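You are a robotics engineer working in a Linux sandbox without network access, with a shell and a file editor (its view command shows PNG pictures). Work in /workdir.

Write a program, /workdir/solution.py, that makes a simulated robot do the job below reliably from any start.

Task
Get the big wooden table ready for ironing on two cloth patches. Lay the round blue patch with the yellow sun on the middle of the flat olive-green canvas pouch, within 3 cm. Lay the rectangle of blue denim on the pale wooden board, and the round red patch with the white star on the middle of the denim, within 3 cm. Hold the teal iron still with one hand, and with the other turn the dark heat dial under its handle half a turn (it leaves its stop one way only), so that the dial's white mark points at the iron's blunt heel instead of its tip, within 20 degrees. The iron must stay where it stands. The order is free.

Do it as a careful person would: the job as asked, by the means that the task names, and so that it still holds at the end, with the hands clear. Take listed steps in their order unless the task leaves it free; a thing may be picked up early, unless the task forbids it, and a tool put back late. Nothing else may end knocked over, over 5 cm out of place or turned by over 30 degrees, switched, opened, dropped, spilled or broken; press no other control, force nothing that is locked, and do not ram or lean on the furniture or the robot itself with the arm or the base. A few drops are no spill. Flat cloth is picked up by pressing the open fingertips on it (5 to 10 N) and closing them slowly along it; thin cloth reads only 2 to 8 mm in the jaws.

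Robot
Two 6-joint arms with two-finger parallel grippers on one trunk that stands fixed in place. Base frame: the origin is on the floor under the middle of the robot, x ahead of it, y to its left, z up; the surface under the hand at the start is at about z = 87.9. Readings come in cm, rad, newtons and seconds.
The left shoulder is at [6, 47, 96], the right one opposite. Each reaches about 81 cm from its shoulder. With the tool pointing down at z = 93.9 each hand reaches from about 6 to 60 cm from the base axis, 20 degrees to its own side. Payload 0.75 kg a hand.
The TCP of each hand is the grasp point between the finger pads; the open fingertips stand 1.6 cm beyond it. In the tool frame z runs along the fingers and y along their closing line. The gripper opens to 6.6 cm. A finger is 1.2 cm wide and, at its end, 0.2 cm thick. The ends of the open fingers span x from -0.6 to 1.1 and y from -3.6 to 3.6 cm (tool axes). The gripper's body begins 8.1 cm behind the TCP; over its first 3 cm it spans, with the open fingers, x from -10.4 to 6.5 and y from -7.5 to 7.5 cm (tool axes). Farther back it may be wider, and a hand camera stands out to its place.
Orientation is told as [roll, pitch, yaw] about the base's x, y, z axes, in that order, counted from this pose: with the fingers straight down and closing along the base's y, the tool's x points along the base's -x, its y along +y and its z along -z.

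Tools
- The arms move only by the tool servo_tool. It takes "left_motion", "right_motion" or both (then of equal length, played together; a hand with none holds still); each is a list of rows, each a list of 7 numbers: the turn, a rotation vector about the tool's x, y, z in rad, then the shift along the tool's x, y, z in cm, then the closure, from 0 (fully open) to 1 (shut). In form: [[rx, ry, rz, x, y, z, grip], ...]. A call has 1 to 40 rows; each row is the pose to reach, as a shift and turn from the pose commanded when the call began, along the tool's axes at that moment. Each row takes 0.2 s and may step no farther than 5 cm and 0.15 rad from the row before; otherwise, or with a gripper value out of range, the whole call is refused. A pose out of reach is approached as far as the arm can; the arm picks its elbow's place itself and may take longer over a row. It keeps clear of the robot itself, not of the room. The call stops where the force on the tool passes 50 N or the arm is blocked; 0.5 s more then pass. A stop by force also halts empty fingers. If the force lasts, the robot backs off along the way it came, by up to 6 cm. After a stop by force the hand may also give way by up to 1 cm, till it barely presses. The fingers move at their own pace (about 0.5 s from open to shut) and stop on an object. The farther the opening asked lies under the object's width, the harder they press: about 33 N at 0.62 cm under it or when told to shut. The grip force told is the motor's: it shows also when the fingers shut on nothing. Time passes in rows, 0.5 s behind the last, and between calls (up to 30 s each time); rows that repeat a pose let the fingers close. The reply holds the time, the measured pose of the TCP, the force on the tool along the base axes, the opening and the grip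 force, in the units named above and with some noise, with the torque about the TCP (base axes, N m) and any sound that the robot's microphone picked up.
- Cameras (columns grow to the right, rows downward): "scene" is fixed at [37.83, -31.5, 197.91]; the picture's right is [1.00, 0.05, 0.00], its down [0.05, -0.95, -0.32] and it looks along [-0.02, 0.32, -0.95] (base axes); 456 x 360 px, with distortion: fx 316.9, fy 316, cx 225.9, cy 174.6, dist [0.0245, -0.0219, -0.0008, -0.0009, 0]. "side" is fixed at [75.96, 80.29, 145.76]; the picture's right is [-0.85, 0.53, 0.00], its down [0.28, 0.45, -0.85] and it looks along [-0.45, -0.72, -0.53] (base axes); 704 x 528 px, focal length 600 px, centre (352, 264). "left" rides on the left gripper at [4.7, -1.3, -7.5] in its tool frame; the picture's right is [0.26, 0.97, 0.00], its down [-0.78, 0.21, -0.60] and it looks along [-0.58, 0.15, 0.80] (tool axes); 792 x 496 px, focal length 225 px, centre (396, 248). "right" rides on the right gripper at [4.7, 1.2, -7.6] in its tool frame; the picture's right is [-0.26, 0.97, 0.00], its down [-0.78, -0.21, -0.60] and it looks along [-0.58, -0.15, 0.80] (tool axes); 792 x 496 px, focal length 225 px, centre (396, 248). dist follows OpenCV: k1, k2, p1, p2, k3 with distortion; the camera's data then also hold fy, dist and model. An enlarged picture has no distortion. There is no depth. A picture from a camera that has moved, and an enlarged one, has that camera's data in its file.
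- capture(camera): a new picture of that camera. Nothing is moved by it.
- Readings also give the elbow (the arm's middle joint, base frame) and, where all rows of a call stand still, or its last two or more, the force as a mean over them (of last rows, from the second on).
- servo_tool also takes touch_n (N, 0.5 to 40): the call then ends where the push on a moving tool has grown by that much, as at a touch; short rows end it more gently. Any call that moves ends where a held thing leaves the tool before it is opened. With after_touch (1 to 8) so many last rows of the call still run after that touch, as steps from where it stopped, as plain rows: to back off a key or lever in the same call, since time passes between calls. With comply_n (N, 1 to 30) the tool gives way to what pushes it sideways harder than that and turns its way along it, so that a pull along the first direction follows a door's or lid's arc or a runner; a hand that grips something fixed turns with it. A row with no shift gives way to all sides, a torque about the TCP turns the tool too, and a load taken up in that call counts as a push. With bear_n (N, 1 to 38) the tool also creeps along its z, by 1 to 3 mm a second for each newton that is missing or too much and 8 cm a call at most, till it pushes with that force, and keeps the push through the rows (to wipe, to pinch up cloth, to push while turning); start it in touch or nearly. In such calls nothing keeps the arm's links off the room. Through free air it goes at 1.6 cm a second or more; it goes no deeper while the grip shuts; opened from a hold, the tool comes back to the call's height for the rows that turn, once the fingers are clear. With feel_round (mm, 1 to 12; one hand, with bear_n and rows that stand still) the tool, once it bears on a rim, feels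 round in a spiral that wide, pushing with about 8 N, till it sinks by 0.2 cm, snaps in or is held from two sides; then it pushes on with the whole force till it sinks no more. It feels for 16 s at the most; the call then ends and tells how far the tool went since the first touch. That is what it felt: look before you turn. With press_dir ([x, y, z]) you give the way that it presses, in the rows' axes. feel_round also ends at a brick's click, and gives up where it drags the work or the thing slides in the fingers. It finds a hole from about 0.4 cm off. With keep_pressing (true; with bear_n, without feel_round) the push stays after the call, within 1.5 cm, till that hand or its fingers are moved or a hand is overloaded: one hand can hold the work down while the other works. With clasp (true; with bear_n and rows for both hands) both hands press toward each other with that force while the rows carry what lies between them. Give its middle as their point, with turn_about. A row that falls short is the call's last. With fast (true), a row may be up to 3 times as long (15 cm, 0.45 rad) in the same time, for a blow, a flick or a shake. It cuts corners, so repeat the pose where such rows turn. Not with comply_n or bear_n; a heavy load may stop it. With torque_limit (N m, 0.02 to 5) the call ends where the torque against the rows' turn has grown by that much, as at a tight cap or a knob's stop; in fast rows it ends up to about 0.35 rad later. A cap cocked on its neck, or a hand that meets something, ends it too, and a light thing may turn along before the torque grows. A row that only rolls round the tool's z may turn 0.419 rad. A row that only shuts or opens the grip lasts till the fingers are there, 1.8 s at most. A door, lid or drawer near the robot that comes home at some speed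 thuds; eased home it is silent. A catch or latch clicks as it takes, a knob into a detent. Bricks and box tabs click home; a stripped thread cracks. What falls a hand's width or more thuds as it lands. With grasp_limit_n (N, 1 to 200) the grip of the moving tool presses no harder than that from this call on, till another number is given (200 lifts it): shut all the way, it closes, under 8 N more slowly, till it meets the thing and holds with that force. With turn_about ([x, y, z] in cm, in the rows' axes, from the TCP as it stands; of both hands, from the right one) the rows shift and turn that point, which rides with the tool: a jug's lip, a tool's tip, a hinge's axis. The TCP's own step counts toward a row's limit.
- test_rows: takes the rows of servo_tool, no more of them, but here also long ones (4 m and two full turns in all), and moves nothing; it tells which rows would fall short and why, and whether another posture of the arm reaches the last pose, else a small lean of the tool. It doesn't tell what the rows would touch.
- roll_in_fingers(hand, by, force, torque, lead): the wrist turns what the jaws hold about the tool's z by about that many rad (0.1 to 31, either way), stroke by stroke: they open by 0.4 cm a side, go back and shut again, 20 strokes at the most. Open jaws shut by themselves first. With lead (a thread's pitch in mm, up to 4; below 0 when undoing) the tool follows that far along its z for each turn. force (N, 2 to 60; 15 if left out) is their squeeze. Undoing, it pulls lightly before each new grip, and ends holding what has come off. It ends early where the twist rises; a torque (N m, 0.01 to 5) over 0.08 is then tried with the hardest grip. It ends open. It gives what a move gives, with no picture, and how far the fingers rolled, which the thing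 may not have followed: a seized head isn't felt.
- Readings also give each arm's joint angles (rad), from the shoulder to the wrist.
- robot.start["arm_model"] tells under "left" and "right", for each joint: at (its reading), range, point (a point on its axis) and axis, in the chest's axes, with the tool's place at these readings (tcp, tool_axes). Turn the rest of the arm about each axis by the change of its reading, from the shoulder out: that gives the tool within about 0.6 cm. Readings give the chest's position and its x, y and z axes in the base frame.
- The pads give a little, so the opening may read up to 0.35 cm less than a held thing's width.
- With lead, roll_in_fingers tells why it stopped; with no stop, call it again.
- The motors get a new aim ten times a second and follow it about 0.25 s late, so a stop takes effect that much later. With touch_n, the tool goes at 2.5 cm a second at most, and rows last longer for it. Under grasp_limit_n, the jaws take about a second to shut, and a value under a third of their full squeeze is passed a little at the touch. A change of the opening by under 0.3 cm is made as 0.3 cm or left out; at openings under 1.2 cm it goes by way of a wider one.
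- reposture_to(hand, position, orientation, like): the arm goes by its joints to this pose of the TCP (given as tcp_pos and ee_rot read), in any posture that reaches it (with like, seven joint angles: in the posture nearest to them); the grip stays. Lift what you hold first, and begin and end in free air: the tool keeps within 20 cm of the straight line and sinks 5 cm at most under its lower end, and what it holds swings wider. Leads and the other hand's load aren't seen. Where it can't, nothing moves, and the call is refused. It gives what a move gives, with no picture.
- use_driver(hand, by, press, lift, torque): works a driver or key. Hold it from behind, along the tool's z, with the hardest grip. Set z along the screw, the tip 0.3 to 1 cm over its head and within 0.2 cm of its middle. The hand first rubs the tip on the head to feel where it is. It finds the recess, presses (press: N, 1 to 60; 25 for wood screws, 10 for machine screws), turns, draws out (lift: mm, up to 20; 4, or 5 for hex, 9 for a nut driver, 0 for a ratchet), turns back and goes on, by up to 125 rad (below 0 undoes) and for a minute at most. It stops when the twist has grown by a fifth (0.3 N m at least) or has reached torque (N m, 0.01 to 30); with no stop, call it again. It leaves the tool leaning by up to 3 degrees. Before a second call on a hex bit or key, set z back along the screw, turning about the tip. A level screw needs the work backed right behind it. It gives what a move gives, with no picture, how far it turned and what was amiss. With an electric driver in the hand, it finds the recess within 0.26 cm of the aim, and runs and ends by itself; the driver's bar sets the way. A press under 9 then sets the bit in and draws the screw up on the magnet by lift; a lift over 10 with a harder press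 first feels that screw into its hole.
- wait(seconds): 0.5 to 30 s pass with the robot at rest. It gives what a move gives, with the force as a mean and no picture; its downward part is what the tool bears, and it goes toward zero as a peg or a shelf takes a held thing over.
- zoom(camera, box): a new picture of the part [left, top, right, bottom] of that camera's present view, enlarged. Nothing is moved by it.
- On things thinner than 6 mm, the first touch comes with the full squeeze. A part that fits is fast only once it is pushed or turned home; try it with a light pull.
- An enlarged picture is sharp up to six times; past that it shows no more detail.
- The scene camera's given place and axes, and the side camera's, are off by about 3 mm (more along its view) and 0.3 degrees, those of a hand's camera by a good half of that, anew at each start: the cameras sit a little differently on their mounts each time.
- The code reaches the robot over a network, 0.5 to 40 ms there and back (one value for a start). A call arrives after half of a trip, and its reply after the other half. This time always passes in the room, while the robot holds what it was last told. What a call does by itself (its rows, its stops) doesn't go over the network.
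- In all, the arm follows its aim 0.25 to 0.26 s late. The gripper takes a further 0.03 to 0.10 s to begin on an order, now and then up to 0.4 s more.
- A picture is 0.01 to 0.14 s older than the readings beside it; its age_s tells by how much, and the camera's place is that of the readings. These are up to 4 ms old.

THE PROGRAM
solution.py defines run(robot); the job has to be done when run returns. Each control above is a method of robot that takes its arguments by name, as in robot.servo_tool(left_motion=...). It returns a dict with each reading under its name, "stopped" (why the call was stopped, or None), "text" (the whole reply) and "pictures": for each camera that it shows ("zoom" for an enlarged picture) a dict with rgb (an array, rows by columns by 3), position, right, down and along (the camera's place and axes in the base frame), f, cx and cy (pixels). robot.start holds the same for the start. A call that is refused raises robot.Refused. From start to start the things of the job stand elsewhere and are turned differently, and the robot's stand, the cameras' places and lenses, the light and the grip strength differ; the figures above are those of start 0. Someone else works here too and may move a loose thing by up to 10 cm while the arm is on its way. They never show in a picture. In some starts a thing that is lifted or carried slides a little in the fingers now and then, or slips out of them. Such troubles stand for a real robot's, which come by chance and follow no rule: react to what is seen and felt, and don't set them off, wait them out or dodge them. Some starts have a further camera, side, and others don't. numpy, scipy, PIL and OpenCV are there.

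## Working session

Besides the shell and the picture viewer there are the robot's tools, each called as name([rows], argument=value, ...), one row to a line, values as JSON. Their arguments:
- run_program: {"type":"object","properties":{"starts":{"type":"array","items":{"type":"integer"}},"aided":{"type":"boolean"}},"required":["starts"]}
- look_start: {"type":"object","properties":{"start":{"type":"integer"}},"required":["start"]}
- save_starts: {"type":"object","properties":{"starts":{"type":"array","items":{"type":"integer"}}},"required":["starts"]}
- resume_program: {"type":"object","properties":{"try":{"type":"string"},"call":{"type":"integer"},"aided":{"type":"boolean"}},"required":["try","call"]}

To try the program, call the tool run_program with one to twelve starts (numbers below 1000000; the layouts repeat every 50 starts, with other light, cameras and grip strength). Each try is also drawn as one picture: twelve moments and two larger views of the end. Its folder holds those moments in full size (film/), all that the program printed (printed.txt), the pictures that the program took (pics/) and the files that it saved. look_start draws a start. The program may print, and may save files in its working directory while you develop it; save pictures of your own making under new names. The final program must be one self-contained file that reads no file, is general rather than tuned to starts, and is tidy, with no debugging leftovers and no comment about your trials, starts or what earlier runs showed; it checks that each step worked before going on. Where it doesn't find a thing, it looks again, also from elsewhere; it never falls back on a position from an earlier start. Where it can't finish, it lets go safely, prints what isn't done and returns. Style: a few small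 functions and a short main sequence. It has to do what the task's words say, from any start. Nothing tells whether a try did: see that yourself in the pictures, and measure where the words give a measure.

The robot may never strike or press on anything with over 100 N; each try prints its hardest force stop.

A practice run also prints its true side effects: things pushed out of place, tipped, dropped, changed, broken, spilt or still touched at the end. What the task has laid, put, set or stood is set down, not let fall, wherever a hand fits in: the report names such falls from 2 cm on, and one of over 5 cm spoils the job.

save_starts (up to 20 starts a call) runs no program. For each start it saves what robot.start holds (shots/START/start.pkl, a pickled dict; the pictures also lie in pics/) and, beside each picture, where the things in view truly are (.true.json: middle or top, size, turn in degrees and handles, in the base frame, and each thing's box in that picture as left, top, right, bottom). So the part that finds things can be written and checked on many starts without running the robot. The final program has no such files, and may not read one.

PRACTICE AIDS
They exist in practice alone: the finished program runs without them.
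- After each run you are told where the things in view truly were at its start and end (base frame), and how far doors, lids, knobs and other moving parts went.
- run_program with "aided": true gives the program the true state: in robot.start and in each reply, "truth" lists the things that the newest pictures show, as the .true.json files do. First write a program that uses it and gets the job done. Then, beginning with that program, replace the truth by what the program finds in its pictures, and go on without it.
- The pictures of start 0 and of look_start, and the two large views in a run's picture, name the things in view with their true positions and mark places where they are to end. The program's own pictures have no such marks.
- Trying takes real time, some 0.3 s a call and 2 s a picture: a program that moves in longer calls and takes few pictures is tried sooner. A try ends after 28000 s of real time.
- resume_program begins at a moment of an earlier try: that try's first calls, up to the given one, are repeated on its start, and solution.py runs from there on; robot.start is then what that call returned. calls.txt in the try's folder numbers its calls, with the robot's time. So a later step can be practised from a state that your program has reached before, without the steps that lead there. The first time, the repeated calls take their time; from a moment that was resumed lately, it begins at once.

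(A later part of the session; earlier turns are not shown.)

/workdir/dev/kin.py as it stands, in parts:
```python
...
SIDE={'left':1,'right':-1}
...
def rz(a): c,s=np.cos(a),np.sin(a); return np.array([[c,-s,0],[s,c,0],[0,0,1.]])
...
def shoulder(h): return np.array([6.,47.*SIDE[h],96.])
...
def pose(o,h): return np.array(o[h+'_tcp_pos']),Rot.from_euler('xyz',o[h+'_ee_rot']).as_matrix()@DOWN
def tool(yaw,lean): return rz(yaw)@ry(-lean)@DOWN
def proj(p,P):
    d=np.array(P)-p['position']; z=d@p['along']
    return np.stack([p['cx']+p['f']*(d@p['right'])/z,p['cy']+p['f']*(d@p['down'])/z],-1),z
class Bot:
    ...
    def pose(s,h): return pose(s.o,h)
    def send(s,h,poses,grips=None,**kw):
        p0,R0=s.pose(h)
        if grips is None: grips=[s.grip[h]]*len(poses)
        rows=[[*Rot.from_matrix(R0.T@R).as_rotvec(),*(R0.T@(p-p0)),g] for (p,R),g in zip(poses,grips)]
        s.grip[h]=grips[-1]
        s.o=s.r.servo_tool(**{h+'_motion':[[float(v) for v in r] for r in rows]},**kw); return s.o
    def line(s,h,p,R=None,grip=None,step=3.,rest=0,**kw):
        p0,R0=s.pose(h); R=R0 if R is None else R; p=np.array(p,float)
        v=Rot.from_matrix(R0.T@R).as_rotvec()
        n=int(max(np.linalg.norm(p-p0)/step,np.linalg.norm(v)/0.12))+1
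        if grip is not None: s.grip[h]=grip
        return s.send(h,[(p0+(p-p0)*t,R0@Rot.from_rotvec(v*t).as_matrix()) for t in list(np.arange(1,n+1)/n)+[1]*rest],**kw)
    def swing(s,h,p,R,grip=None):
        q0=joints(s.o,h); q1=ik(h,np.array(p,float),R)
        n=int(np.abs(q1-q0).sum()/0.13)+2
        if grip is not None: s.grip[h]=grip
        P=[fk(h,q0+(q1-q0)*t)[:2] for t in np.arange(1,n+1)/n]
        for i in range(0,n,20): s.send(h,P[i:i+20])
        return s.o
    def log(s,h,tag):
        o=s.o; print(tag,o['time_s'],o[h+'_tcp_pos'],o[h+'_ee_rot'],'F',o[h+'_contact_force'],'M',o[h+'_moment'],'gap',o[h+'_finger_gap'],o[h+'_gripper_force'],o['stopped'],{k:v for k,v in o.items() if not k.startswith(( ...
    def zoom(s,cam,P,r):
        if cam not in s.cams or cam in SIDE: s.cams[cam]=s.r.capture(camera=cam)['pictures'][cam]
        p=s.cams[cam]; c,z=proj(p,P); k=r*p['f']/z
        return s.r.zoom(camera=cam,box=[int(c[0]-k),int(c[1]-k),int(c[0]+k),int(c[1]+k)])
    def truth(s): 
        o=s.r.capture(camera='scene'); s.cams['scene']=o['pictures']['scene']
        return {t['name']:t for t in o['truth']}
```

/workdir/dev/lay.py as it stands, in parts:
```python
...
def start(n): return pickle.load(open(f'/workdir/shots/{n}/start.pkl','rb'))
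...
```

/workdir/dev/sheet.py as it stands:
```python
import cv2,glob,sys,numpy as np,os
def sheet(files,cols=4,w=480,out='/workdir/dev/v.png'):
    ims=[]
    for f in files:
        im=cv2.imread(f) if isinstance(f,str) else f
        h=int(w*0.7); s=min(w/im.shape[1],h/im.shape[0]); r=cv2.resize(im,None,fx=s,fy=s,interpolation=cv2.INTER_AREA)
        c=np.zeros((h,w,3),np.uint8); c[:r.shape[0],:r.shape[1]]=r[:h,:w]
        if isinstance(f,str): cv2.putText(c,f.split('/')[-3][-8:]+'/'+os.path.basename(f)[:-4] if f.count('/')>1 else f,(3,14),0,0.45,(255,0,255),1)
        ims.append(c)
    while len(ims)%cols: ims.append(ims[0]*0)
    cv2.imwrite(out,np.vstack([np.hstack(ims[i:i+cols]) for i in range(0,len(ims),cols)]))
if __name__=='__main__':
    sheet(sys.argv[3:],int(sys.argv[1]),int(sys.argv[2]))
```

View /workdir/dev/v.png

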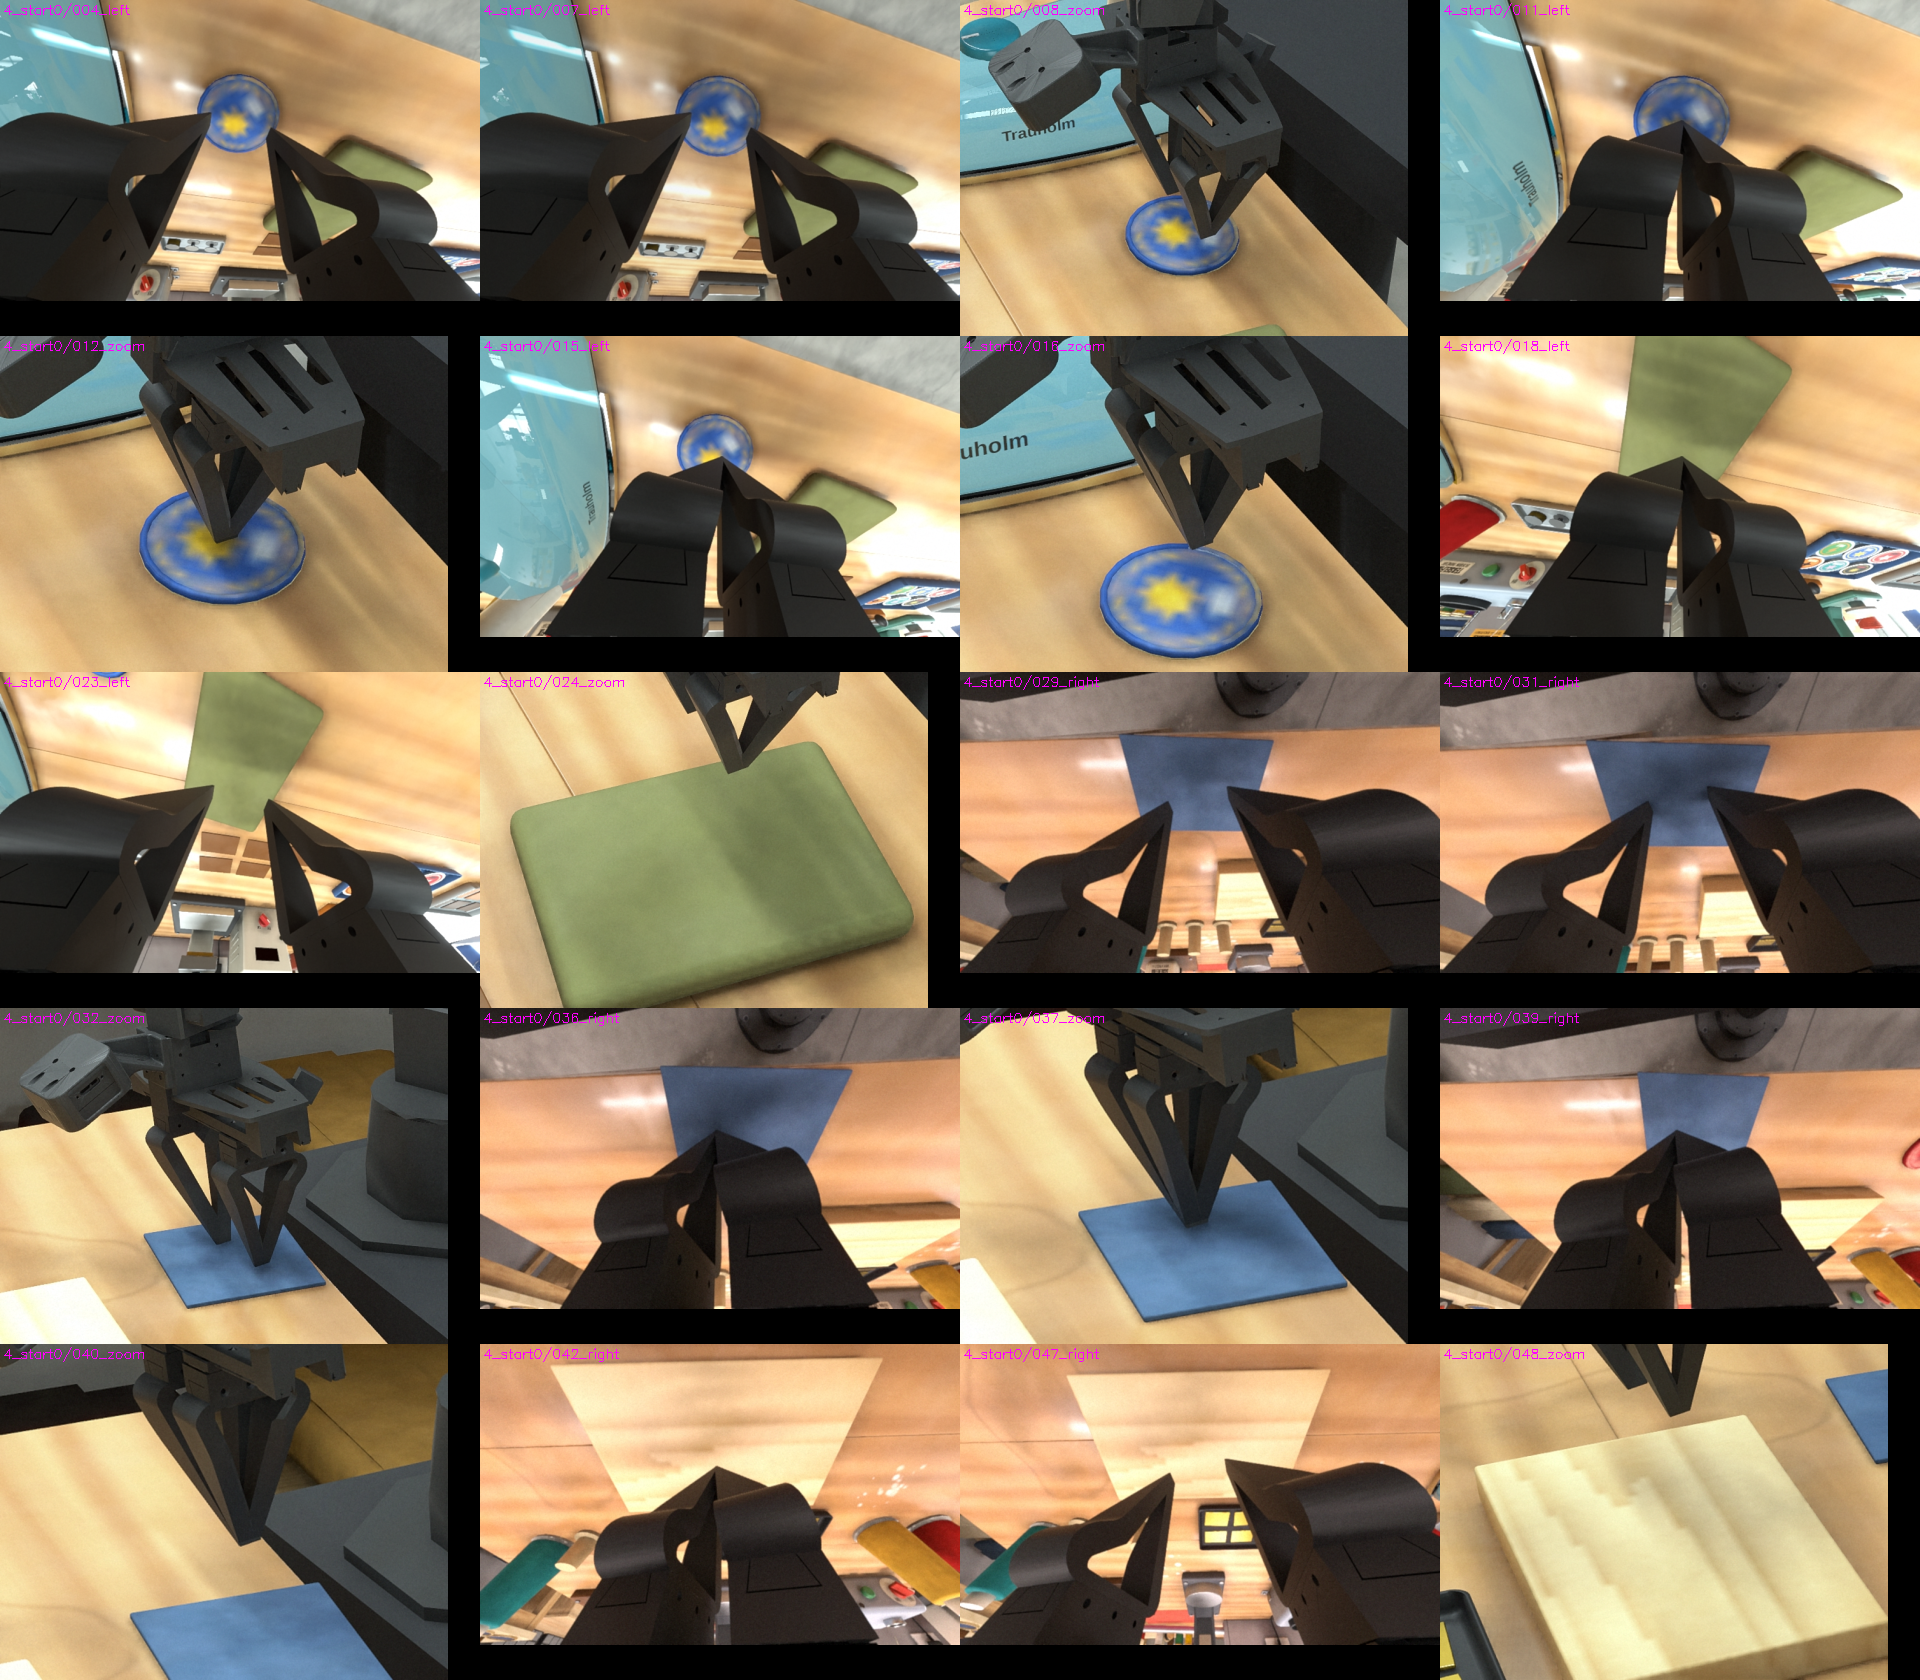

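```bash
cd /workdir; cat > dev/tpose.py <<'E'
from scipy.optimize import least_squares
def thing_pts(t):
    c=np.array(t['centre']); s=np.array(t['size'])/2; n=t['name']
    if 'patch' in n and abs(s[0]-3.5)<.1 and s[2]<.2:
        a=np.linspace(0,2*np.pi,48,endpoint=False); P=np.array([[s[0]*np.cos(x),s[0]*np.sin(x),z] for x in a for z in(-s[2],s[2])])
    elif n in('sanded sign board','leather label') or (n=='stiffened denim cuff' and s[2]<.2):
        P=np.array([[x,y,z] for x in(-1,1) for y in(-1,1) for z in(-1,1)])*s
    elif n=='stiff canvas pouch':
        a=np.linspace(0,2*np.pi,16,endpoint=False); r=0.8
        S=np.array([[np.cos(x)*np.cos(e),np.sin(x)*np.cos(e),np.sin(e)] for x in a for e in np.linspace(-1.57,1.57,7)])*r
        P=(np.array([[x,y,z] for x in(-1,1) for y in(-1,1) for z in(-1,1)])*(s-r))[:,None]+S; P=P.reshape(-1,3)
    else: return None
    return P@rz(np.radians(t['yaw'])).T+c
def true_cam(pic,things):
    H,W=496,792; L=[]
    for t in things:
        if 'box' not in t: continue
        if t['name']=='iron heat dial':
            a=np.linspace(0,2*np.pi,24,endpoint=False); P=np.array([[r*np.cos(x),r*np.sin(x),z] for x in a for r,z in((2,-.5),(1.85,.5))])+t['centre']
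        elif 'size' in t: P=thing_pts(t)
        else: P=None
        if P is not None: L.append((P,np.array(t['box'],float)))
    R0=np.array([pic['right'],pic['down'],pic['along']]).T; p0=np.array(pic['position'])
    def res(x):
        R=Rot.from_rotvec(x[:3]).as_matrix()@R0; r=[]
        for P,b in L:
            d=(P-p0-x[3:])@R; u=d[:,:2]/np.maximum(d[:,2:],.1)*pic['f']+[pic['cx'],pic['cy']]
            e=np.r_[u.min(0),u.max(0)]-b
            r+=list(e[(b>-50)&(b<np.array([W,H,W,H])+50)])
        return np.r_[r,x[3:]*0.5,x[:3]*5]
    o=least_squares(res,np.zeros(6),loss='soft_l1'); o=least_squares(res,o.x,loss='cauchy')
    return o.x,len(L),np.median(np.abs(o.fun[:-6])) if len(L) else 9
def true_tool(pic,things,p,R):
    x,n,e=true_cam(pic,things); dR=Rot.from_rotvec(x[:3]).as_matrix()
    return pic['position']+x[3:]+dR@(p-pic['position']),dR@R,n,e
E
python3 -c "
import sys,json; sys.path.insert(0,'dev')
from kin import *; from lay import *
exec(open('dev/tpose.py').read())
np.set_printoptions(precision=1,suppress=True)
for n in range(30):
  s=start(n)
  for h in SIDE:
    p,R=pose(s,h); T=json.load(open(f'shots/{n}/pics/000_{h}.true.json'))['things']
    p1,R1,k,e=true_tool(s['pictures'][h],T,p,R)
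    print(n,h,k,round(e,1),np.degrees(Rot.from_matrix(R1@R.T).as_rotvec()),p1-p,end=' | ')
  print()
"
```

```text
0 left 5 2.1 [-6.  -7.6 -1.2] [-3.3  4.4 -2.3] | 0 right 3 0.3 [1.6 1.2 1.1] [0.1 0.4 0.4] | 
1 left 6 0.6 [-2.1 -1.2  3.5] [-0.6 -0.8  0.1] | 1 right 3 0.1 [3.6 2.5 1.5] [0.2 0.4 0.1] | 
2 left 6 0.4 [-0.1  0.8 -1.1] [-0.1  0.2 -0.2] | 2 right 3 0.4 [ 4.1 -3.2 -0.9] [-0.5  0.5  0.4] | 
3 left 6 0.5 [-1.4 -0.4  0.4] [-0.1 -0.8  0.5] | 3 right 6 0.6 [0.1 1.3 1.4] [-0.5  0.2  0.4] | 
4 left 6 0.5 [-1.1 -0.1 -4. ] [-0.8 -0.2  0. ] | 4 right 3 0.2 [-0.8 -0.8  1.3] [0.1 0.1 0.4] | 
5 left 5 0.4 [-1.6 -1.1 -1.8] [-0.2 -0.7  0.4] | 5 right 3 0.3 [0.2 0.4 0.1] [-0.1  0.1  0.6] | 
6 left 6 0.3 [-1.  -0.9  0.5] [-0.6 -0.4  0.1] | 6 right 3 0.6 [-5.5 -2.   3.9] [-0.   0.2  5. ] | 
7 left 6 0.5 [ 3.5 -1.1  0.1] [ 0.3  0.6 -0.5] | 7 right 3 0.4 [ 1.2 -2.5 -5.5] [-0.7  0.1  0.2] | 
8 left 6 1.5 [ 1.3 -2.7  0. ] [-1.1  0.4 -0.6] | 8 right 3 1.9 [-21.  -26.5  -2.8] [-19.3  11.7   4.5] | 
9 left 6 2.5 [-5.6 -3.9 -4.8] [-2.5  3.2 -0.6] | 9 right 3 0.3 [3.1 0.2 3.7] [0.  0.9 0.8] | 
10 left 6 0.2 [ 1.3 -1.6 -0.6] [ 0.1 -0.2 -0. ] | 10 right 3 0.2 [-0.3  1.2  0.6] [-0.2  0.3  0.3] | 
11 left 5 0.4 [ 0.9 -3.9  5.8] [ 0.1 -0.3  0. ] | 11 right 3 0.6 [-0.3  2.2 -1.3] [ 0.7 -1.1 -0.6] | 
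12 left 6 0.3 [ 0.6 -1.6  0.6] [-0.5  0.1 -0.2] | 12 right 3 0.3 [ 1.4 -0.2  5. ] [0.6 0.4 0. ] | 
13 left 6 0.4 [-0.  -0.1 -0.3] [-0.3 -0.3 -0.3] | 13 right 5 0.4 [-0.1 -2.1 -3.7] [0.  0.4 0.4] | 
14 left 6 0.6 [ 2.   0.6 -3. ] [-0.   0.5 -0.1] | 14 right 3 0.6 [ 1.8 -0.8 -0.8] [-1.2  0.9  1.8] | 
15 left 6 0.4 [-1.8  2.4  0. ] [-0.5  0.4 -0.3] | 15 right 4 0.4 [ 1.5 -0.1  1.7] [-0.8  0.1 -0.2] | 
16 left 4 6.3 [-5.2  7.4 -3.4] [4.7 2.5 0. ] | 16 right 4 0.4 [ 0.7 -0.4 -0.5] [ 0.7 -1.3  1.6] | 
17 left 6 0.3 [-0.2 -3.7 -0.1] [-0.8 -0.6 -0.1] | 17 right 3 0.4 [-1.   0.4  1.1] [-0.6  0.   0.1] | 
18 left 6 0.5 [-2.8  1.6  2.3] [-1.6 -0.3  0.2] | 18 right 3 0.3 [ 1.4  1.3 -0.5] [-0.1  0.2  0.1] | 
19 left 5 3.9 [-2.9 10.7 -1.9] [6.3 4.9 0.5] | 19 right 3 0.2 [ 2.4 -1.4 -1.4] [-0.  -0.1 -0.7] | 
20 left 4 0.2 [ 4.  -0.3  4. ] [ 0.7  0.3 -0.3] | 20 right 3 0.4 [ 0.8 -0.4 -2.7] [-0.6 -0.2  0.3] | 
21 left 6 0.4 [-2.9  0.8 -0.9] [-0.3 -0.7  0. ] | 21 right 3 0.1 [ 0.6  0.4 -1.7] [ 0.3 -0.3  0.1] | 
22 left 5 0.3 [-1.5 -2.2  0.3] [-0.8 -0.3 -0.2] | 22 right 3 0.5 [ 2.8 -3.1 -2.1] [-0.2  0.1  0.1] | 
23 left 6 0.4 [-0.3 -2.6 -0.6] [ 0.2 -0.2  0.2] | 23 right 3 0.2 [-2.4 -1.1 -3.9] [-0.5 -0.2  0.3] | 
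24 left 3 0.3 [-4.8  1.  -4.9] [ 0.6  2.1 -0.3] | 24 right 4 0.2 [-4.1 -1.4 -2.2] [ 0.6 -0.7 -0.4] | 
25 left 5 0.6 [-0.1 -0.8 -2. ] [-0.7 -0.5  0.2] | 25 right 3 0.2 [0.8 0.2 2.8] [-0.1  0.3  0.3] | 
26 left 5 0.4 [-0.6  3.2 -2. ] [1.3 0.8 0. ] | 26 right 3 0.2 [ 2.4  0.2 -1.7] [0.2 0.4 0.5] | 
27 left 8 0.2 [ 0.3 -0.1 -3.8] [-0.1  0.  -0. ] | 27 right 5 0.3 [-0.1  0.8 -2.6] [-0.5  0.3 -0. ] | 
28 left 6 3.3 [ -9.8 -13.1  -3.8] [-3.6  7.3 -6.2] | 28 right 3 0.2 [ 2.9 -0.5  2.2] [0.1 0.7 0.6] | 
29 left 6 0.6 [-2.2 -1.  -3.9] [-1.6 -0.6 -0.3] | 29 right 3 0.4 [ 2.4  3.1 -5.8] [-0.2  0.3  0.4] | 
```

```bash
cd /workdir; sed -i "s/if P is not None: L.append/if P is not None and min(t['box'][:2])>2 and t['box'][2]<W-2 and t['box'][3]<H-2: L.append/" dev/tpose.py
cat > dev/e1.py <<'E'
np.set_printoptions(precision=2,suppress=True)
def err(b,h):
    o=b.r.capture(camera=h); p,R=b.pose(h)
    p1,R1,k,e=true_tool(o['pictures'][h],o['truth'],p,R)
    print('  err',k,round(e,1),np.degrees(Rot.from_matrix(R1@R.T).as_rotvec()),p1-p,'true slope',np.degrees(R1[2,1]).round(1))
    return p1-p,R1@R.T
def run(robot):
    b=Bot(robot); b.cams['side']=robot.start['pictures']['side']
    T={t['name']:t for t in robot.start['truth']}
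    for h,name,g0 in (('left','iron-on patch',0.25),('right','stiffened denim cuff',0.0)):
        c=np.array(T[name]['centre'])
        d=c-shoulder(h); R0=tool(np.arctan2(d[1],d[0])*0.3,0.0)
        b.line(h,c+[0,0,22],R0,grip=g0)
        b.line(h,c+[0,0,12],R0); dp,dR=err(b,h); R=dR.T@R0
        b.line(h,c+[0,0,6]-dp,R); err(b,h)
        b.line(h,c+[0,0,2.8]-dp,R,step=1); err(b,h); b.log(h,'low2')
        P=b.pose(h)
        b.send(h,[P]*15,bear_n=7); b.log(h,'bear'); err(b,h); b.zoom('side',c+[0,0,2],7)
        P=b.pose(h)
        b.send(h,[P]*22,list(np.linspace(g0,1,20))+[1,1],bear_n=7); b.log(h,'close')
        robot.capture(camera=h); b.zoom('side',c+[0,0,2],7)
        p,_=b.pose(h)
        b.line(h,p+[0,0,5],R,step=1); b.log(h,'lift')
        o=robot.capture(camera=h); print([t for t in o['truth'] if t['name']==name]); b.zoom('side',c+[0,0,3],7)
E
cat dev/kin.py dev/tpose.py dev/e1.py > solution.py
```

```text
(no output)
```

run_program(starts=[0], aided=true)

```text
start 0: the program ran to its end; ended at 33 s after 32 calls; force stops 0; side effects: none; picture: runs/005_start0/film.png
truly, at the start (base frame, cm): iron-on patch middle [38.1, 28.9, 88.1], turned -131.0 degrees; stiff canvas pouch middle [48.2, 42.4, 88.9], turned -15.0 degrees; stiffened denim cuff middle [27.9, -36.7, 88.1], turned 171.0 degrees; sanded sign board middle [45.9, -24.2, 88.9], turned -96.0 degrees; sew-on patch middle [33.8, -7.6, 88.1], turned 72.0 degrees; iron middle [44.6, 13.6, 95.5], turned 172.0 degrees; iron heat dial middle [43.1, 13.8, 95.8], turned to 0.0 degrees (shut 0.0, open 270.0); yarn core middle [57.6, -47.5, 90.4], turned -96.0 degrees; thread cone middle [58.9, -54.7, 93.7], turned -146.0 degrees; yarn core middle [58.2, -41.5, 90.4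], turned -96.0 degrees; yarn core middle [58.8, -35.6, 90.4], turned -96.0 degrees; thread cone middle [64.5, 10.1, 93.7], turned 108.0 degrees
truly, at the end (base frame, cm): iron-on patch middle [38.2, 29.0, 88.1], turned -131.0 degrees; stiff canvas pouch middle [48.2, 42.4, 88.9], turned -15.0 degrees; stiffened denim cuff middle [27.6, -33.9, 88.1], turned 171.0 degrees; sanded sign board middle [45.9, -24.2, 88.9], turned -96.0 degrees; sew-on patch middle [33.8, -7.6, 88.1], turned 72.0 degrees; iron middle [44.6, 13.6, 95.5], turned 172.0 degrees; iron heat dial middle [43.1, 13.8, 95.8], turned to 0.0 degrees (shut 0.0, open 270.0); leather label middle [62.5, 40.5, 88.1], turned -94.0 degrees; steel bobbin middle [65.2, 26.7, 88.9], turned -96.0 degrees; steel bobbin middle [64.8, 23.1, 88.9], turned -96.0 degrees; bobbin dish middle [64.8, 23.1, 88.5], turned -96.0 degrees; wound bobbin middle [64.4, 19.6, 88.9], turned -96.0 degrees; yarn core middle [58.2, -41.5, 90.4], turned -96.0 degrees; yarn core middle [58.8, -35.6, 90.4], turned -96.0 degrees; yarn core middle [57.6, -47.5, 90.4], turned -96.0 degrees; leather label middle [63.4, 48.9, 88.1], turned -96.0 degrees
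truly, parts that move: iron heat dial turns from 0 (shut) to 270 (open) degrees: 0 at the start, 0 to 0 on the way, 0 at the end
  err 0 9 [0. 0. 0.] [0. 0. 0.] true slope -0.3
  err 0 9 [0. 0. 0.] [0. 0. 0.] true slope -0.6
  err 0 9 [0. 0. 0.] [0. 0. 0.] true slope 0.0
low2 5.7 [38.23, 28.9, 90.81] [0.0, -0.002, -0.154] F [1.7, -2.3, 7.1] M [0.26, 0.3, -0.03] gap 4.99 0.0 None {}
bear 9.3 [38.25, 28.96, 89.84] [-0.002, -0.005, -0.157] F [0.5, 0.5, 13.3] M [-0.14, 0.27, -0.09] gap 4.97 0.1 None {}
  err 0 9 [0. 0. 0.] [0. 0. 0.] true slope -0.1
close 14.6 [38.27, 28.74, 89.82] [-0.003, -0.014, -0.146] F [0.0, -0.3, 12.7] M [-0.16, 0.1, 0.07] gap 0.0 25.4 None {}
lift 16.4 [37.88, 29.1, 92.83] [0.019, 0.047, -0.154] F [-1.6, -0.4, -9.4] M [-0.15, -0.39, 0.02] gap 0.0 26.0 None {}
[{'name': 'iron-on patch', 'centre': [38.2, 29.0, 88.1], 'size': [7.0, 7.0, 0.3], 'yaw': -131.0, 'tilt': 0, 'foot_top_z': [87.9, 88.2]}]
  err 0 9 [0. 0. 0.] [0. 0. 0.] true slope -0.3
  err 0 9 [0. 0. 0.] [0. 0. 0.] true slope 0.3
  err 0 9 [0. 0. 0.] [0. 0. 0.] true slope 0.2
low2 21.7 [28.0, -36.53, 90.64] [0.004, -0.004, 0.133] F [-0.2, 2.1, 5.8] M [-0.25, 0.24, 0.1] gap 6.6 0.1 None {}
bear 25.3 [28.02, -36.57, 89.87] [0.003, -0.005, 0.128] F [-1.0, 2.0, 10.2] M [-0.27, -0.15, -0.11] gap 6.6 0.1 None {}
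  err 0 9 [0. 0. 0.] [0. 0. 0.] true slope 0.2
close 31.2 [28.21, -36.97, 89.78] [-0.009, -0.007, 0.129] F [4.6, -5.1, 12.1] M [-0.12, 0.34, 0.01] gap 0.0 23.8 None {}
lift 33.0 [27.68, -36.76, 93.77] [0.002, 0.031, 0.129] F [0.9, 2.4, -8.5] M [0.04, -0.32, 0.01] gap 0.0 23.8 None {}
[{'name': 'stiffened denim cuff', 'centre': [27.6, -33.9, 88.1], 'size': [8.5, 11.0, 0.3], 'yaw': 171.0, 'tilt': 0, 'foot_top_z': [87.9, 88.2]}]
```

```bash
cd /workdir; ls runs/005_start0/pics | grep png | tr '\n' ' '; python3 dev/sheet.py 3 520 $(ls runs/005_start0/pics/*zoom.png )
```

```text
000_left.png 000_right.png 000_scene.png 000_side.png 003_left.png 005_left.png 008_left.png 010_left.png 011_zoom.png 014_left.png 015_zoom.png 017_left.png 018_zoom.png 021_right.png 024_right.png 026_right.png 028_right.png 029_zoom.png 032_right.png 033_zoom.png 035_right.png 036_zoom.png 
```

View /workdir/dev/v.png

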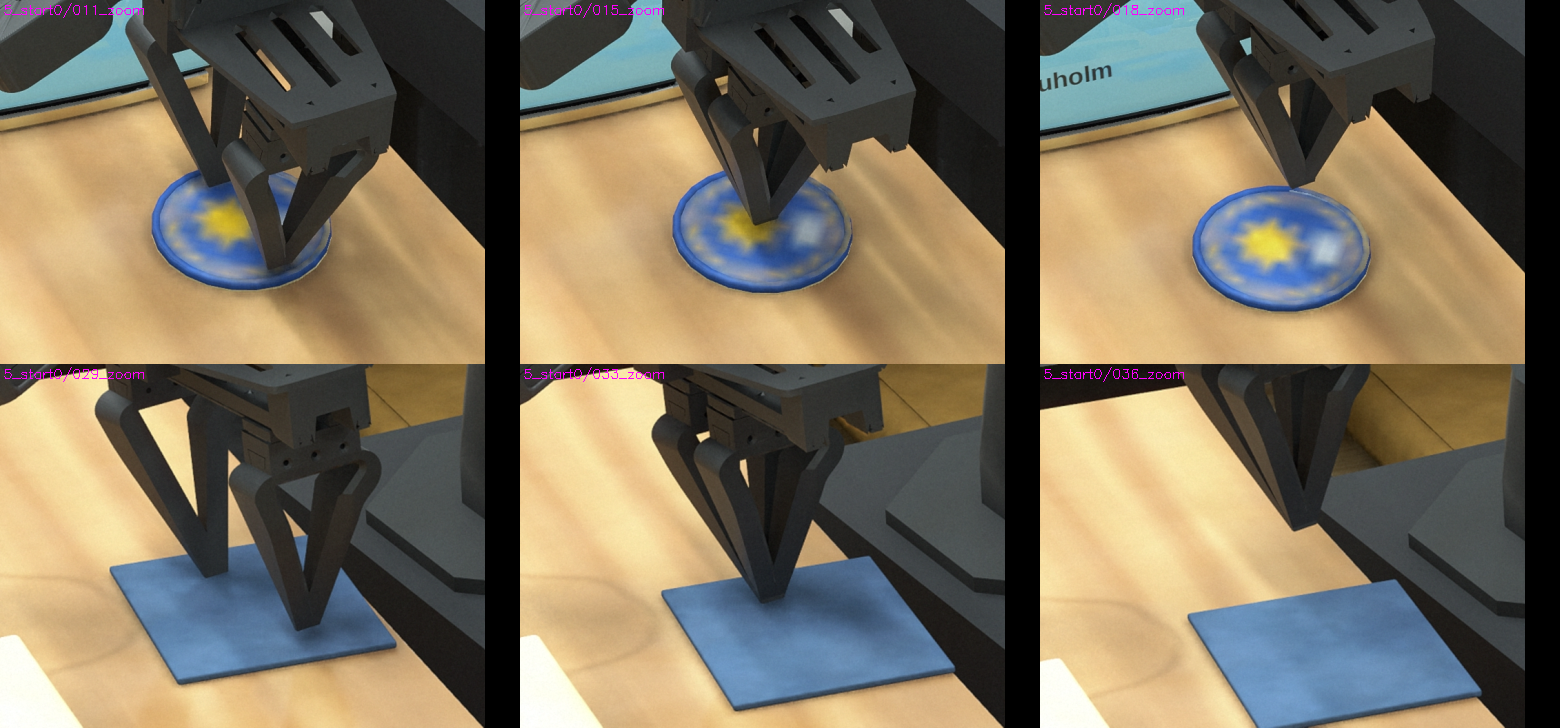

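```bash
cd /workdir; cat > dev/col.py <<'E'
import sys,json; sys.path.insert(0,'dev')
from kin import *; from lay import *
np.set_printoptions(precision=2,suppress=True,linewidth=200)
S={}
for n in range(30):
    s=start(n); T={t['name']:t for t in truth(n)}
    if 'side' not in s['pictures']: print(n,'no side')
    for cam in ('scene','side'):
        if cam not in s['pictures']: continue
        p=s['pictures'][cam]; hsv=cv2.cvtColor(p['rgb'].astype(np.float32)/255,cv2.COLOR_RGB2HSV)
        def samp(key,t,L):
            P=np.array(L)@rz(np.radians(t.get('yaw',0))).T+t['centre']; u=proj(p,P)[0].round().astype(int)
            k=(u[:,0]>=0)&(u[:,0]<hsv.shape[1])&(u[:,1]>=0)&(u[:,1]<hsv.shape[0]); u=u[k]
            if len(u)<5: return
            c=hsv[u[:,1],u[:,0]]; c=c[c[:,2]>.3]; c[c[:,0]>300,0]-=360
            if len(c)>4: S.setdefault(key,[]).append(np.median(c,0))
        a=np.linspace(0,6.28,30); ring=lambda r,z,r2=None:np.c_[r*np.cos(a),(r2 or r)*np.sin(a),z+0*a]
        samp('blue',T['iron-on patch'],ring(2.2,.15)); samp('red',T['sew-on patch'],ring(2.6,.15)); samp('denim',T['stiffened denim cuff'],ring(3,.15))
        samp('pouch',T['stiff canvas pouch'],ring(4,1)); samp('board',T['sanded sign board'],ring(5,1)); samp('table',T['sanded sign board'],ring(17,-1,10)); samp('iron',T['iron'],ring(8,-3,4))
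        samp('handle',T['iron'],ring(4,5.5,.2))
for k,v in S.items(): print(k,len(v),*np.percentile(v,[0,5,50,95,100],axis=0).T)
for n in range(20,30):
    T={t['name']:t for t in truth(n)}
    print(n,[(T[k]['centre'][:2],T[k]['yaw']) for k in ('iron-on patch','stiff canvas pouch','stiffened denim cuff','sanded sign board','sew-on patch','iron')],T['iron heat dial']['now'],T['iron heat dial']['axis'][2])
E
python3 dev/col.py
cat > dev/e2.py <<'E'
import pickle
def run(robot):
    b=Bot(robot); b.cams.update({k:v for k,v in robot.start['pictures'].items() if k in('scene','side')})
    T={t['name']:t for t in robot.start['truth']}
    for h in SIDE: b.swing(h,[22,SIDE[h]*64,116],tool(SIDE[h]*0.8,0.1))
    D={'truth':robot.start['truth']}
    o=robot.capture(camera='scene'); D['scene']=o['pictures']['scene']; D['truth2']=o['truth']
    for cam in b.cams: D['iron_'+cam]=b.zoom(cam,T['iron']['centre'],17)['pictures']['zoom']
    pickle.dump(D,open('d.pkl','wb'))
E
cat dev/kin.py dev/e2.py > solution.py
```

```text
blue 60 [ 26.39  49.6  219.86 233.04 236.68] [0.01 0.15 0.26 0.39 0.45] [0.51 0.57 0.66 0.8  1.  ]
red 60 [-8.21 -0.87  7.48 22.67 93.75] [0.07 0.3  0.48 0.59 0.63] [0.5  0.65 0.88 1.   1.  ]
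denim 60 [105.82 200.89 208.28 216.09 217.02] [0.07 0.29 0.37 0.45 0.47] [0.47 0.52 0.61 0.76 0.84]
pouch 60 [41.54 46.52 57.56 74.17 80.  ] [0.05 0.3  0.37 0.44 0.47] [0.46 0.47 0.54 0.63 0.74]
board 60 [33.56 35.6  48.02 60.14 66.55] [0.1  0.16 0.28 0.36 0.41] [0.83 0.84 0.98 1.   1.  ]
table 60 [ 18.49  22.35  30.26  48.06 134.12] [0.18 0.23 0.4  0.5  0.56] [0.63 0.66 0.83 0.95 0.99]
iron 60 [ 45.56  62.45 165.02 187.81 200.  ] [0.03 0.09 0.21 0.32 0.37] [0.5  0.54 0.67 0.78 0.96]
handle 60 [-34.29   0.    60.   197.3  260.  ] [0.   0.   0.06 0.11 0.17] [0.75 0.81 0.94 1.   1.  ]
20 [([33.2, 43.8], -101.0), ([46.3, 37.6], 95.0), ([34.2, -28.3], 26.0), ([48.5, -19.3], -92.0), ([35.5, -15.5], -14.0), ([41.5, 13.1], 14.0)] 0.0 -1.0
21 [([33.2, 32.2], -98.0), ([46.3, 38.9], 103.0), ([39.3, -36.7], 17.0), ([53.9, -22.8], -85.0), ([36.3, -20.1], -23.0), ([44.4, 12.7], -157.0)] 0.0 -1.0
22 [([33.5, 38.7], -20.0), ([50.4, 42.1], -98.0), ([37.2, -22.2], -57.0), ([53.1, -18.8], -88.0), ([35.9, -10.1], -42.0), ([43.1, 19.7], 1.0)] 0.0 -1.0
23 [([37.8, 31.8], -146.0), ([46.8, 44.1], -177.0), ([39.2, -37.1], 173.0), ([52.9, -27.9], 89.0), ([36.1, -16.3], 142.0), ([41.1, 9.4], 79.0)] 0.0 -1.0
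24 [([37.6, 26.3], 64.0), ([57.3, 35.6], -74.0), ([40.3, -38.6], -121.0), ([61.4, -25.7], -88.0), ([44.5, -15.4], -171.0), ([58.7, 4.8], 90.0)] 0.0 -1.0
25 [([36.1, 32.0], 63.0), ([47.6, 39.0], 87.0), ([38.4, -38.4], -87.0), ([53.4, -25.8], 98.0), ([33.3, -15.8], 132.0), ([44.4, 5.1], 20.0)] 0.0 -1.0
26 [([31.8, 42.0], 132.0), ([47.3, 38.8], 77.0), ([30.2, -19.7], -10.0), ([45.3, -17.8], 93.0), ([33.5, -8.9], 6.0), ([39.3, 8.9], 147.0)] 0.0 -1.0
27 [([29.9, 29.0], 58.0), ([45.0, 38.3], 110.0), ([39.8, -39.6], -89.0), ([54.6, -40.0], -84.0), ([49.5, -20.0], -88.0), ([43.3, 4.1], 33.0)] 0.0 -1.0
28 [([43.4, 31.4], -26.0), ([55.9, 33.8], -97.0), ([31.8, -31.4], -17.0), ([47.8, -28.2], 92.0), ([33.6, -13.1], 93.0), ([44.4, 12.8], 0.0)] 0.0 -1.0
29 [([35.0, 39.2], -59.0), ([53.6, 35.5], -96.0), ([37.2, -27.1], 149.0), ([58.3, -23.5], -87.0), ([49.2, -5.3], 31.0), ([46.3, 13.0], 19.0)] 0.0 -1.0
```

run_program(starts=[3,6,9,14,16,19], aided=true)

```text
start 3: the program ran to its end; ended at 19 s after 8 calls; force stops 0; side effects: none; picture: runs/006_start3/film.png
truly, at the start (base frame, cm): iron-on patch middle [46.1, 27.6, 87.2], turned -58.0 degrees; stiff canvas pouch middle [59.3, 35.0, 88.1], turned -91.0 degrees; stiffened denim cuff middle [42.2, -32.6, 87.2], turned -89.0 degrees; sanded sign board middle [56.9, -31.6, 88.1], turned -96.0 degrees; sew-on patch middle [44.7, -18.6, 87.2], turned -105.0 degrees; iron middle [53.6, 2.8, 94.6], turned -145.0 degrees; iron heat dial middle [52.4, 2.0, 95.0], turned to 0.0 degrees (shut 0.0, open 270.0)
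truly, at the end (base frame, cm): iron-on patch middle [46.1, 27.6, 87.2], turned -58.0 degrees; stiff canvas pouch middle [59.3, 35.0, 88.1], turned -91.0 degrees; stiffened denim cuff middle [42.2, -32.6, 87.2], turned -89.0 degrees; sanded sign board middle [56.9, -31.6, 88.1], turned -96.0 degrees; sew-on patch middle [44.7, -18.6, 87.2], turned -105.0 degrees; iron middle [53.6, 2.8, 94.6], turned -145.0 degrees; iron heat dial middle [52.4, 2.0, 95.0], turned to 0.0 degrees (shut 0.0, open 270.0)
truly, parts that move: iron heat dial turns from 0 (shut) to 270 (open) degrees: 0 at the start, 0 to 0 on the way, 0 at the end

start 6: the program ran to its end; ended at 10 s after 6 calls; force stops 0; side effects: none; picture: runs/006_start6/film.png
truly, at the start (base frame, cm): iron-on patch middle [32.3, 44.1, 88.2], turned -157.0 degrees; stiff canvas pouch middle [44.4, 55.4, 89.1], turned 110.0 degrees; stiffened denim cuff middle [39.5, -23.1, 88.2], turned -92.0 degrees; sanded sign board middle [53.5, -16.1, 89.1], turned -86.0 degrees; sew-on patch middle [38.0, -7.2, 88.2], turned 66.0 degrees; iron middle [44.9, 14.2, 95.6], turned -110.0 degrees; iron heat dial middle [44.4, 12.8, 96.0], turned to 0.0 degrees (shut 0.0, open 270.0)
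truly, at the end (base frame, cm): iron-on patch middle [32.3, 44.1, 88.2], turned -157.0 degrees; stiff canvas pouch middle [44.4, 55.4, 89.1], turned 110.0 degrees; stiffened denim cuff middle [39.5, -23.1, 88.2], turned -92.0 degrees; sanded sign board middle [53.5, -16.1, 89.1], turned -86.0 degrees; sew-on patch middle [38.0, -7.2, 88.2], turned 66.0 degrees; iron middle [44.9, 14.2, 95.6], turned -110.0 degrees; iron heat dial middle [44.4, 12.8, 96.0], turned to 0.0 degrees (shut 0.0, open 270.0)
truly, parts that move: iron heat dial turns from 0 (shut) to 270 (open) degrees: 0 at the start, 0 to 0 on the way, 0 at the end

start 9: the program ran to its end; ended at 10 s after 6 calls; force stops 0; side effects: none; picture: runs/006_start9/film.png
truly, at the start (base frame, cm): iron-on patch middle [36.8, 36.1, 87.8], turned -38.0 degrees; stiff canvas pouch middle [53.4, 33.3, 88.7], turned 91.0 degrees; stiffened denim cuff middle [39.8, -38.4, 87.8], turned 134.0 degrees; sanded sign board middle [55.5, -25.3, 88.7], turned -90.0 degrees; sew-on patch middle [32.3, -6.2, 87.8], turned -176.0 degrees; iron middle [46.8, 6.9, 95.2], turned 75.0 degrees; iron heat dial middle [47.2, 8.3, 95.6], turned to 0.0 degrees (shut 0.0, open 270.0)
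truly, at the end (base frame, cm): iron-on patch middle [36.8, 36.1, 87.8], turned -38.0 degrees; stiff canvas pouch middle [53.4, 33.3, 88.7], turned 91.0 degrees; stiffened denim cuff middle [39.8, -38.4, 87.8], turned 134.0 degrees; sanded sign board middle [55.5, -25.3, 88.7], turned -90.0 degrees; sew-on patch middle [32.3, -6.2, 87.8], turned -176.0 degrees; iron middle [46.8, 6.9, 95.2], turned 75.0 degrees; iron heat dial middle [47.2, 8.3, 95.6], turned to 0.0 degrees (shut 0.0, open 270.0)
truly, parts that move: iron heat dial turns from 0 (shut) to 270 (open) degrees: 0 at the start, 0 to 0 on the way, 0 at the end

start 14: the program ran to its end; ended at 10 s after 6 calls; force stops 0; side effects: none; picture: runs/006_start14/film.png
truly, at the start (base frame, cm): iron-on patch middle [35.1, 35.3, 87.7], turned 109.0 degrees; stiff canvas pouch middle [39.4, 49.6, 88.6], turned -113.0 degrees; stiffened denim cuff middle [27.0, -27.1, 87.7], turned -179.0 degrees; sanded sign board middle [44.9, -17.9, 88.6], turned -95.0 degrees; sew-on patch middle [29.2, -11.4, 87.7], turned -72.0 degrees; iron middle [38.0, 11.5, 95.2], turned -62.0 degrees; iron heat dial middle [38.7, 10.2, 95.5], turned to 0.0 degrees (shut 0.0, open 270.0); thread cone middle [58.3, -48.2, 93.3], turned -145.0 degrees; yarn core middle [56.9, -41.1, 90.1], turned -95.0 degrees; yarn core middle [57.4, -35.1, 90.1], turned -95.0 degrees; thread cone middle [63.0, 16.6, 93.3], turned 109.0 degrees; thread cone middle [62.2, 7.6, 93.3], turned 22.0 degrees; yarn core middle [58.0, -29.1, 90.1], turned -95.0 degrees; wound bobbin middle [62.9, 26.0, 88.5], turned -95.0 degrees
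truly, at the end (base frame, cm): iron-on patch middle [35.1, 35.3, 87.7], turned 109.0 degrees; stiff canvas pouch middle [39.4, 49.6, 88.6], turned -113.0 degrees; stiffened denim cuff middle [27.0, -27.1, 87.7], turned -179.0 degrees; sanded sign board middle [44.9, -17.9, 88.6], turned -95.0 degrees; sew-on patch middle [29.2, -11.4, 87.7], turned -72.0 degrees; iron middle [38.0, 11.5, 95.2], turned -62.0 degrees; iron heat dial middle [38.7, 10.2, 95.5], turned to 0.0 degrees (shut 0.0, open 270.0)
truly, parts that move: iron heat dial turns from 0 (shut) to 270 (open) degrees: 0 at the start, 0 to 0 on the way, 0 at the end

start 16: the program ran to its end; ended at 13 s after 7 calls; force stops 0; side effects: none; picture: runs/006_start16/film.png
truly, at the start (base frame, cm): iron-on patch middle [36.3, 37.1, 89.1], turned -103.0 degrees; stiff canvas pouch middle [58.9, 36.6, 89.9], turned 90.0 degrees; stiffened denim cuff middle [38.6, -25.9, 89.1], turned -133.0 degrees; sanded sign board middle [58.5, -24.3, 89.9], turned -90.0 degrees; sew-on patch middle [44.5, -15.4, 89.1], turned -90.0 degrees; iron middle [44.3, -1.1, 96.5], turned -165.0 degrees; iron heat dial middle [42.8, -1.6, 96.8], turned to 0.0 degrees (shut 0.0, open 270.0)
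truly, at the end (base frame, cm): iron-on patch middle [36.3, 37.1, 89.1], turned -103.0 degrees; stiff canvas pouch middle [58.9, 36.6, 89.9], turned 90.0 degrees; stiffened denim cuff middle [38.6, -25.9, 89.1], turned -133.0 degrees; sanded sign board middle [58.5, -24.3, 89.9], turned -90.0 degrees; sew-on patch middle [44.5, -15.4, 89.1], turned -90.0 degrees; iron middle [44.3, -1.1, 96.5], turned -165.0 degrees; iron heat dial middle [42.8, -1.6, 96.8], turned to 0.0 degrees (shut 0.0, open 270.0)
truly, parts that move: iron heat dial turns from 0 (shut) to 270 (open) degrees: 0 at the start, 0 to 0 on the way, 0 at the end

start 19: the program ran to its end; ended at 10 s after 6 calls; force stops 0; side effects: none; picture: runs/006_start19/film.png
truly, at the start (base frame, cm): iron-on patch middle [38.9, 47.8, 87.7], turned -143.0 degrees; stiff canvas pouch middle [47.4, 35.2, 88.6], turned -174.0 degrees; stiffened denim cuff middle [36.7, -26.7, 87.7], turned -16.0 degrees; sanded sign board middle [51.1, -21.7, 88.6], turned -91.0 degrees; sew-on patch middle [34.1, -12.3, 87.7], turned 93.0 degrees; iron middle [43.8, 6.5, 95.1], turned -40.0 degrees; iron heat dial middle [44.9, 5.6, 95.5], turned to 0.0 degrees (shut 0.0, open 270.0); yarn core middle [64.9, -43.9, 90.1], turned -91.0 degrees; thread cone middle [66.8, -50.9, 93.3], turned -141.0 degrees; thread cone middle [66.4, 14.1, 93.3], turned 113.0 degrees; yarn core middle [65.0, -37.9, 90.1], turned -91.0 degrees
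truly, at the end (base frame, cm): iron-on patch middle [38.9, 47.8, 87.7], turned -143.0 degrees; stiff canvas pouch middle [47.4, 35.2, 88.6], turned -174.0 degrees; stiffened denim cuff middle [36.7, -26.7, 87.7], turned -16.0 degrees; sanded sign board middle [51.1, -21.7, 88.6], turned -91.0 degrees; sew-on patch middle [34.1, -12.3, 87.7], turned 93.0 degrees; iron middle [43.8, 6.5, 95.1], turned -40.0 degrees; iron heat dial middle [44.9, 5.6, 95.5], turned to 0.0 degrees (shut 0.0, open 270.0)
truly, parts that move: iron heat dial turns from 0 (shut) to 270 (open) degrees: 0 at the start, 0 to 0 on the way, 0 at the end
```

```bash
cd /workdir; python3 dev/sheet.py 4 480 runs/006_start*/pics/*zoom.png
```

```text
(no output)
```

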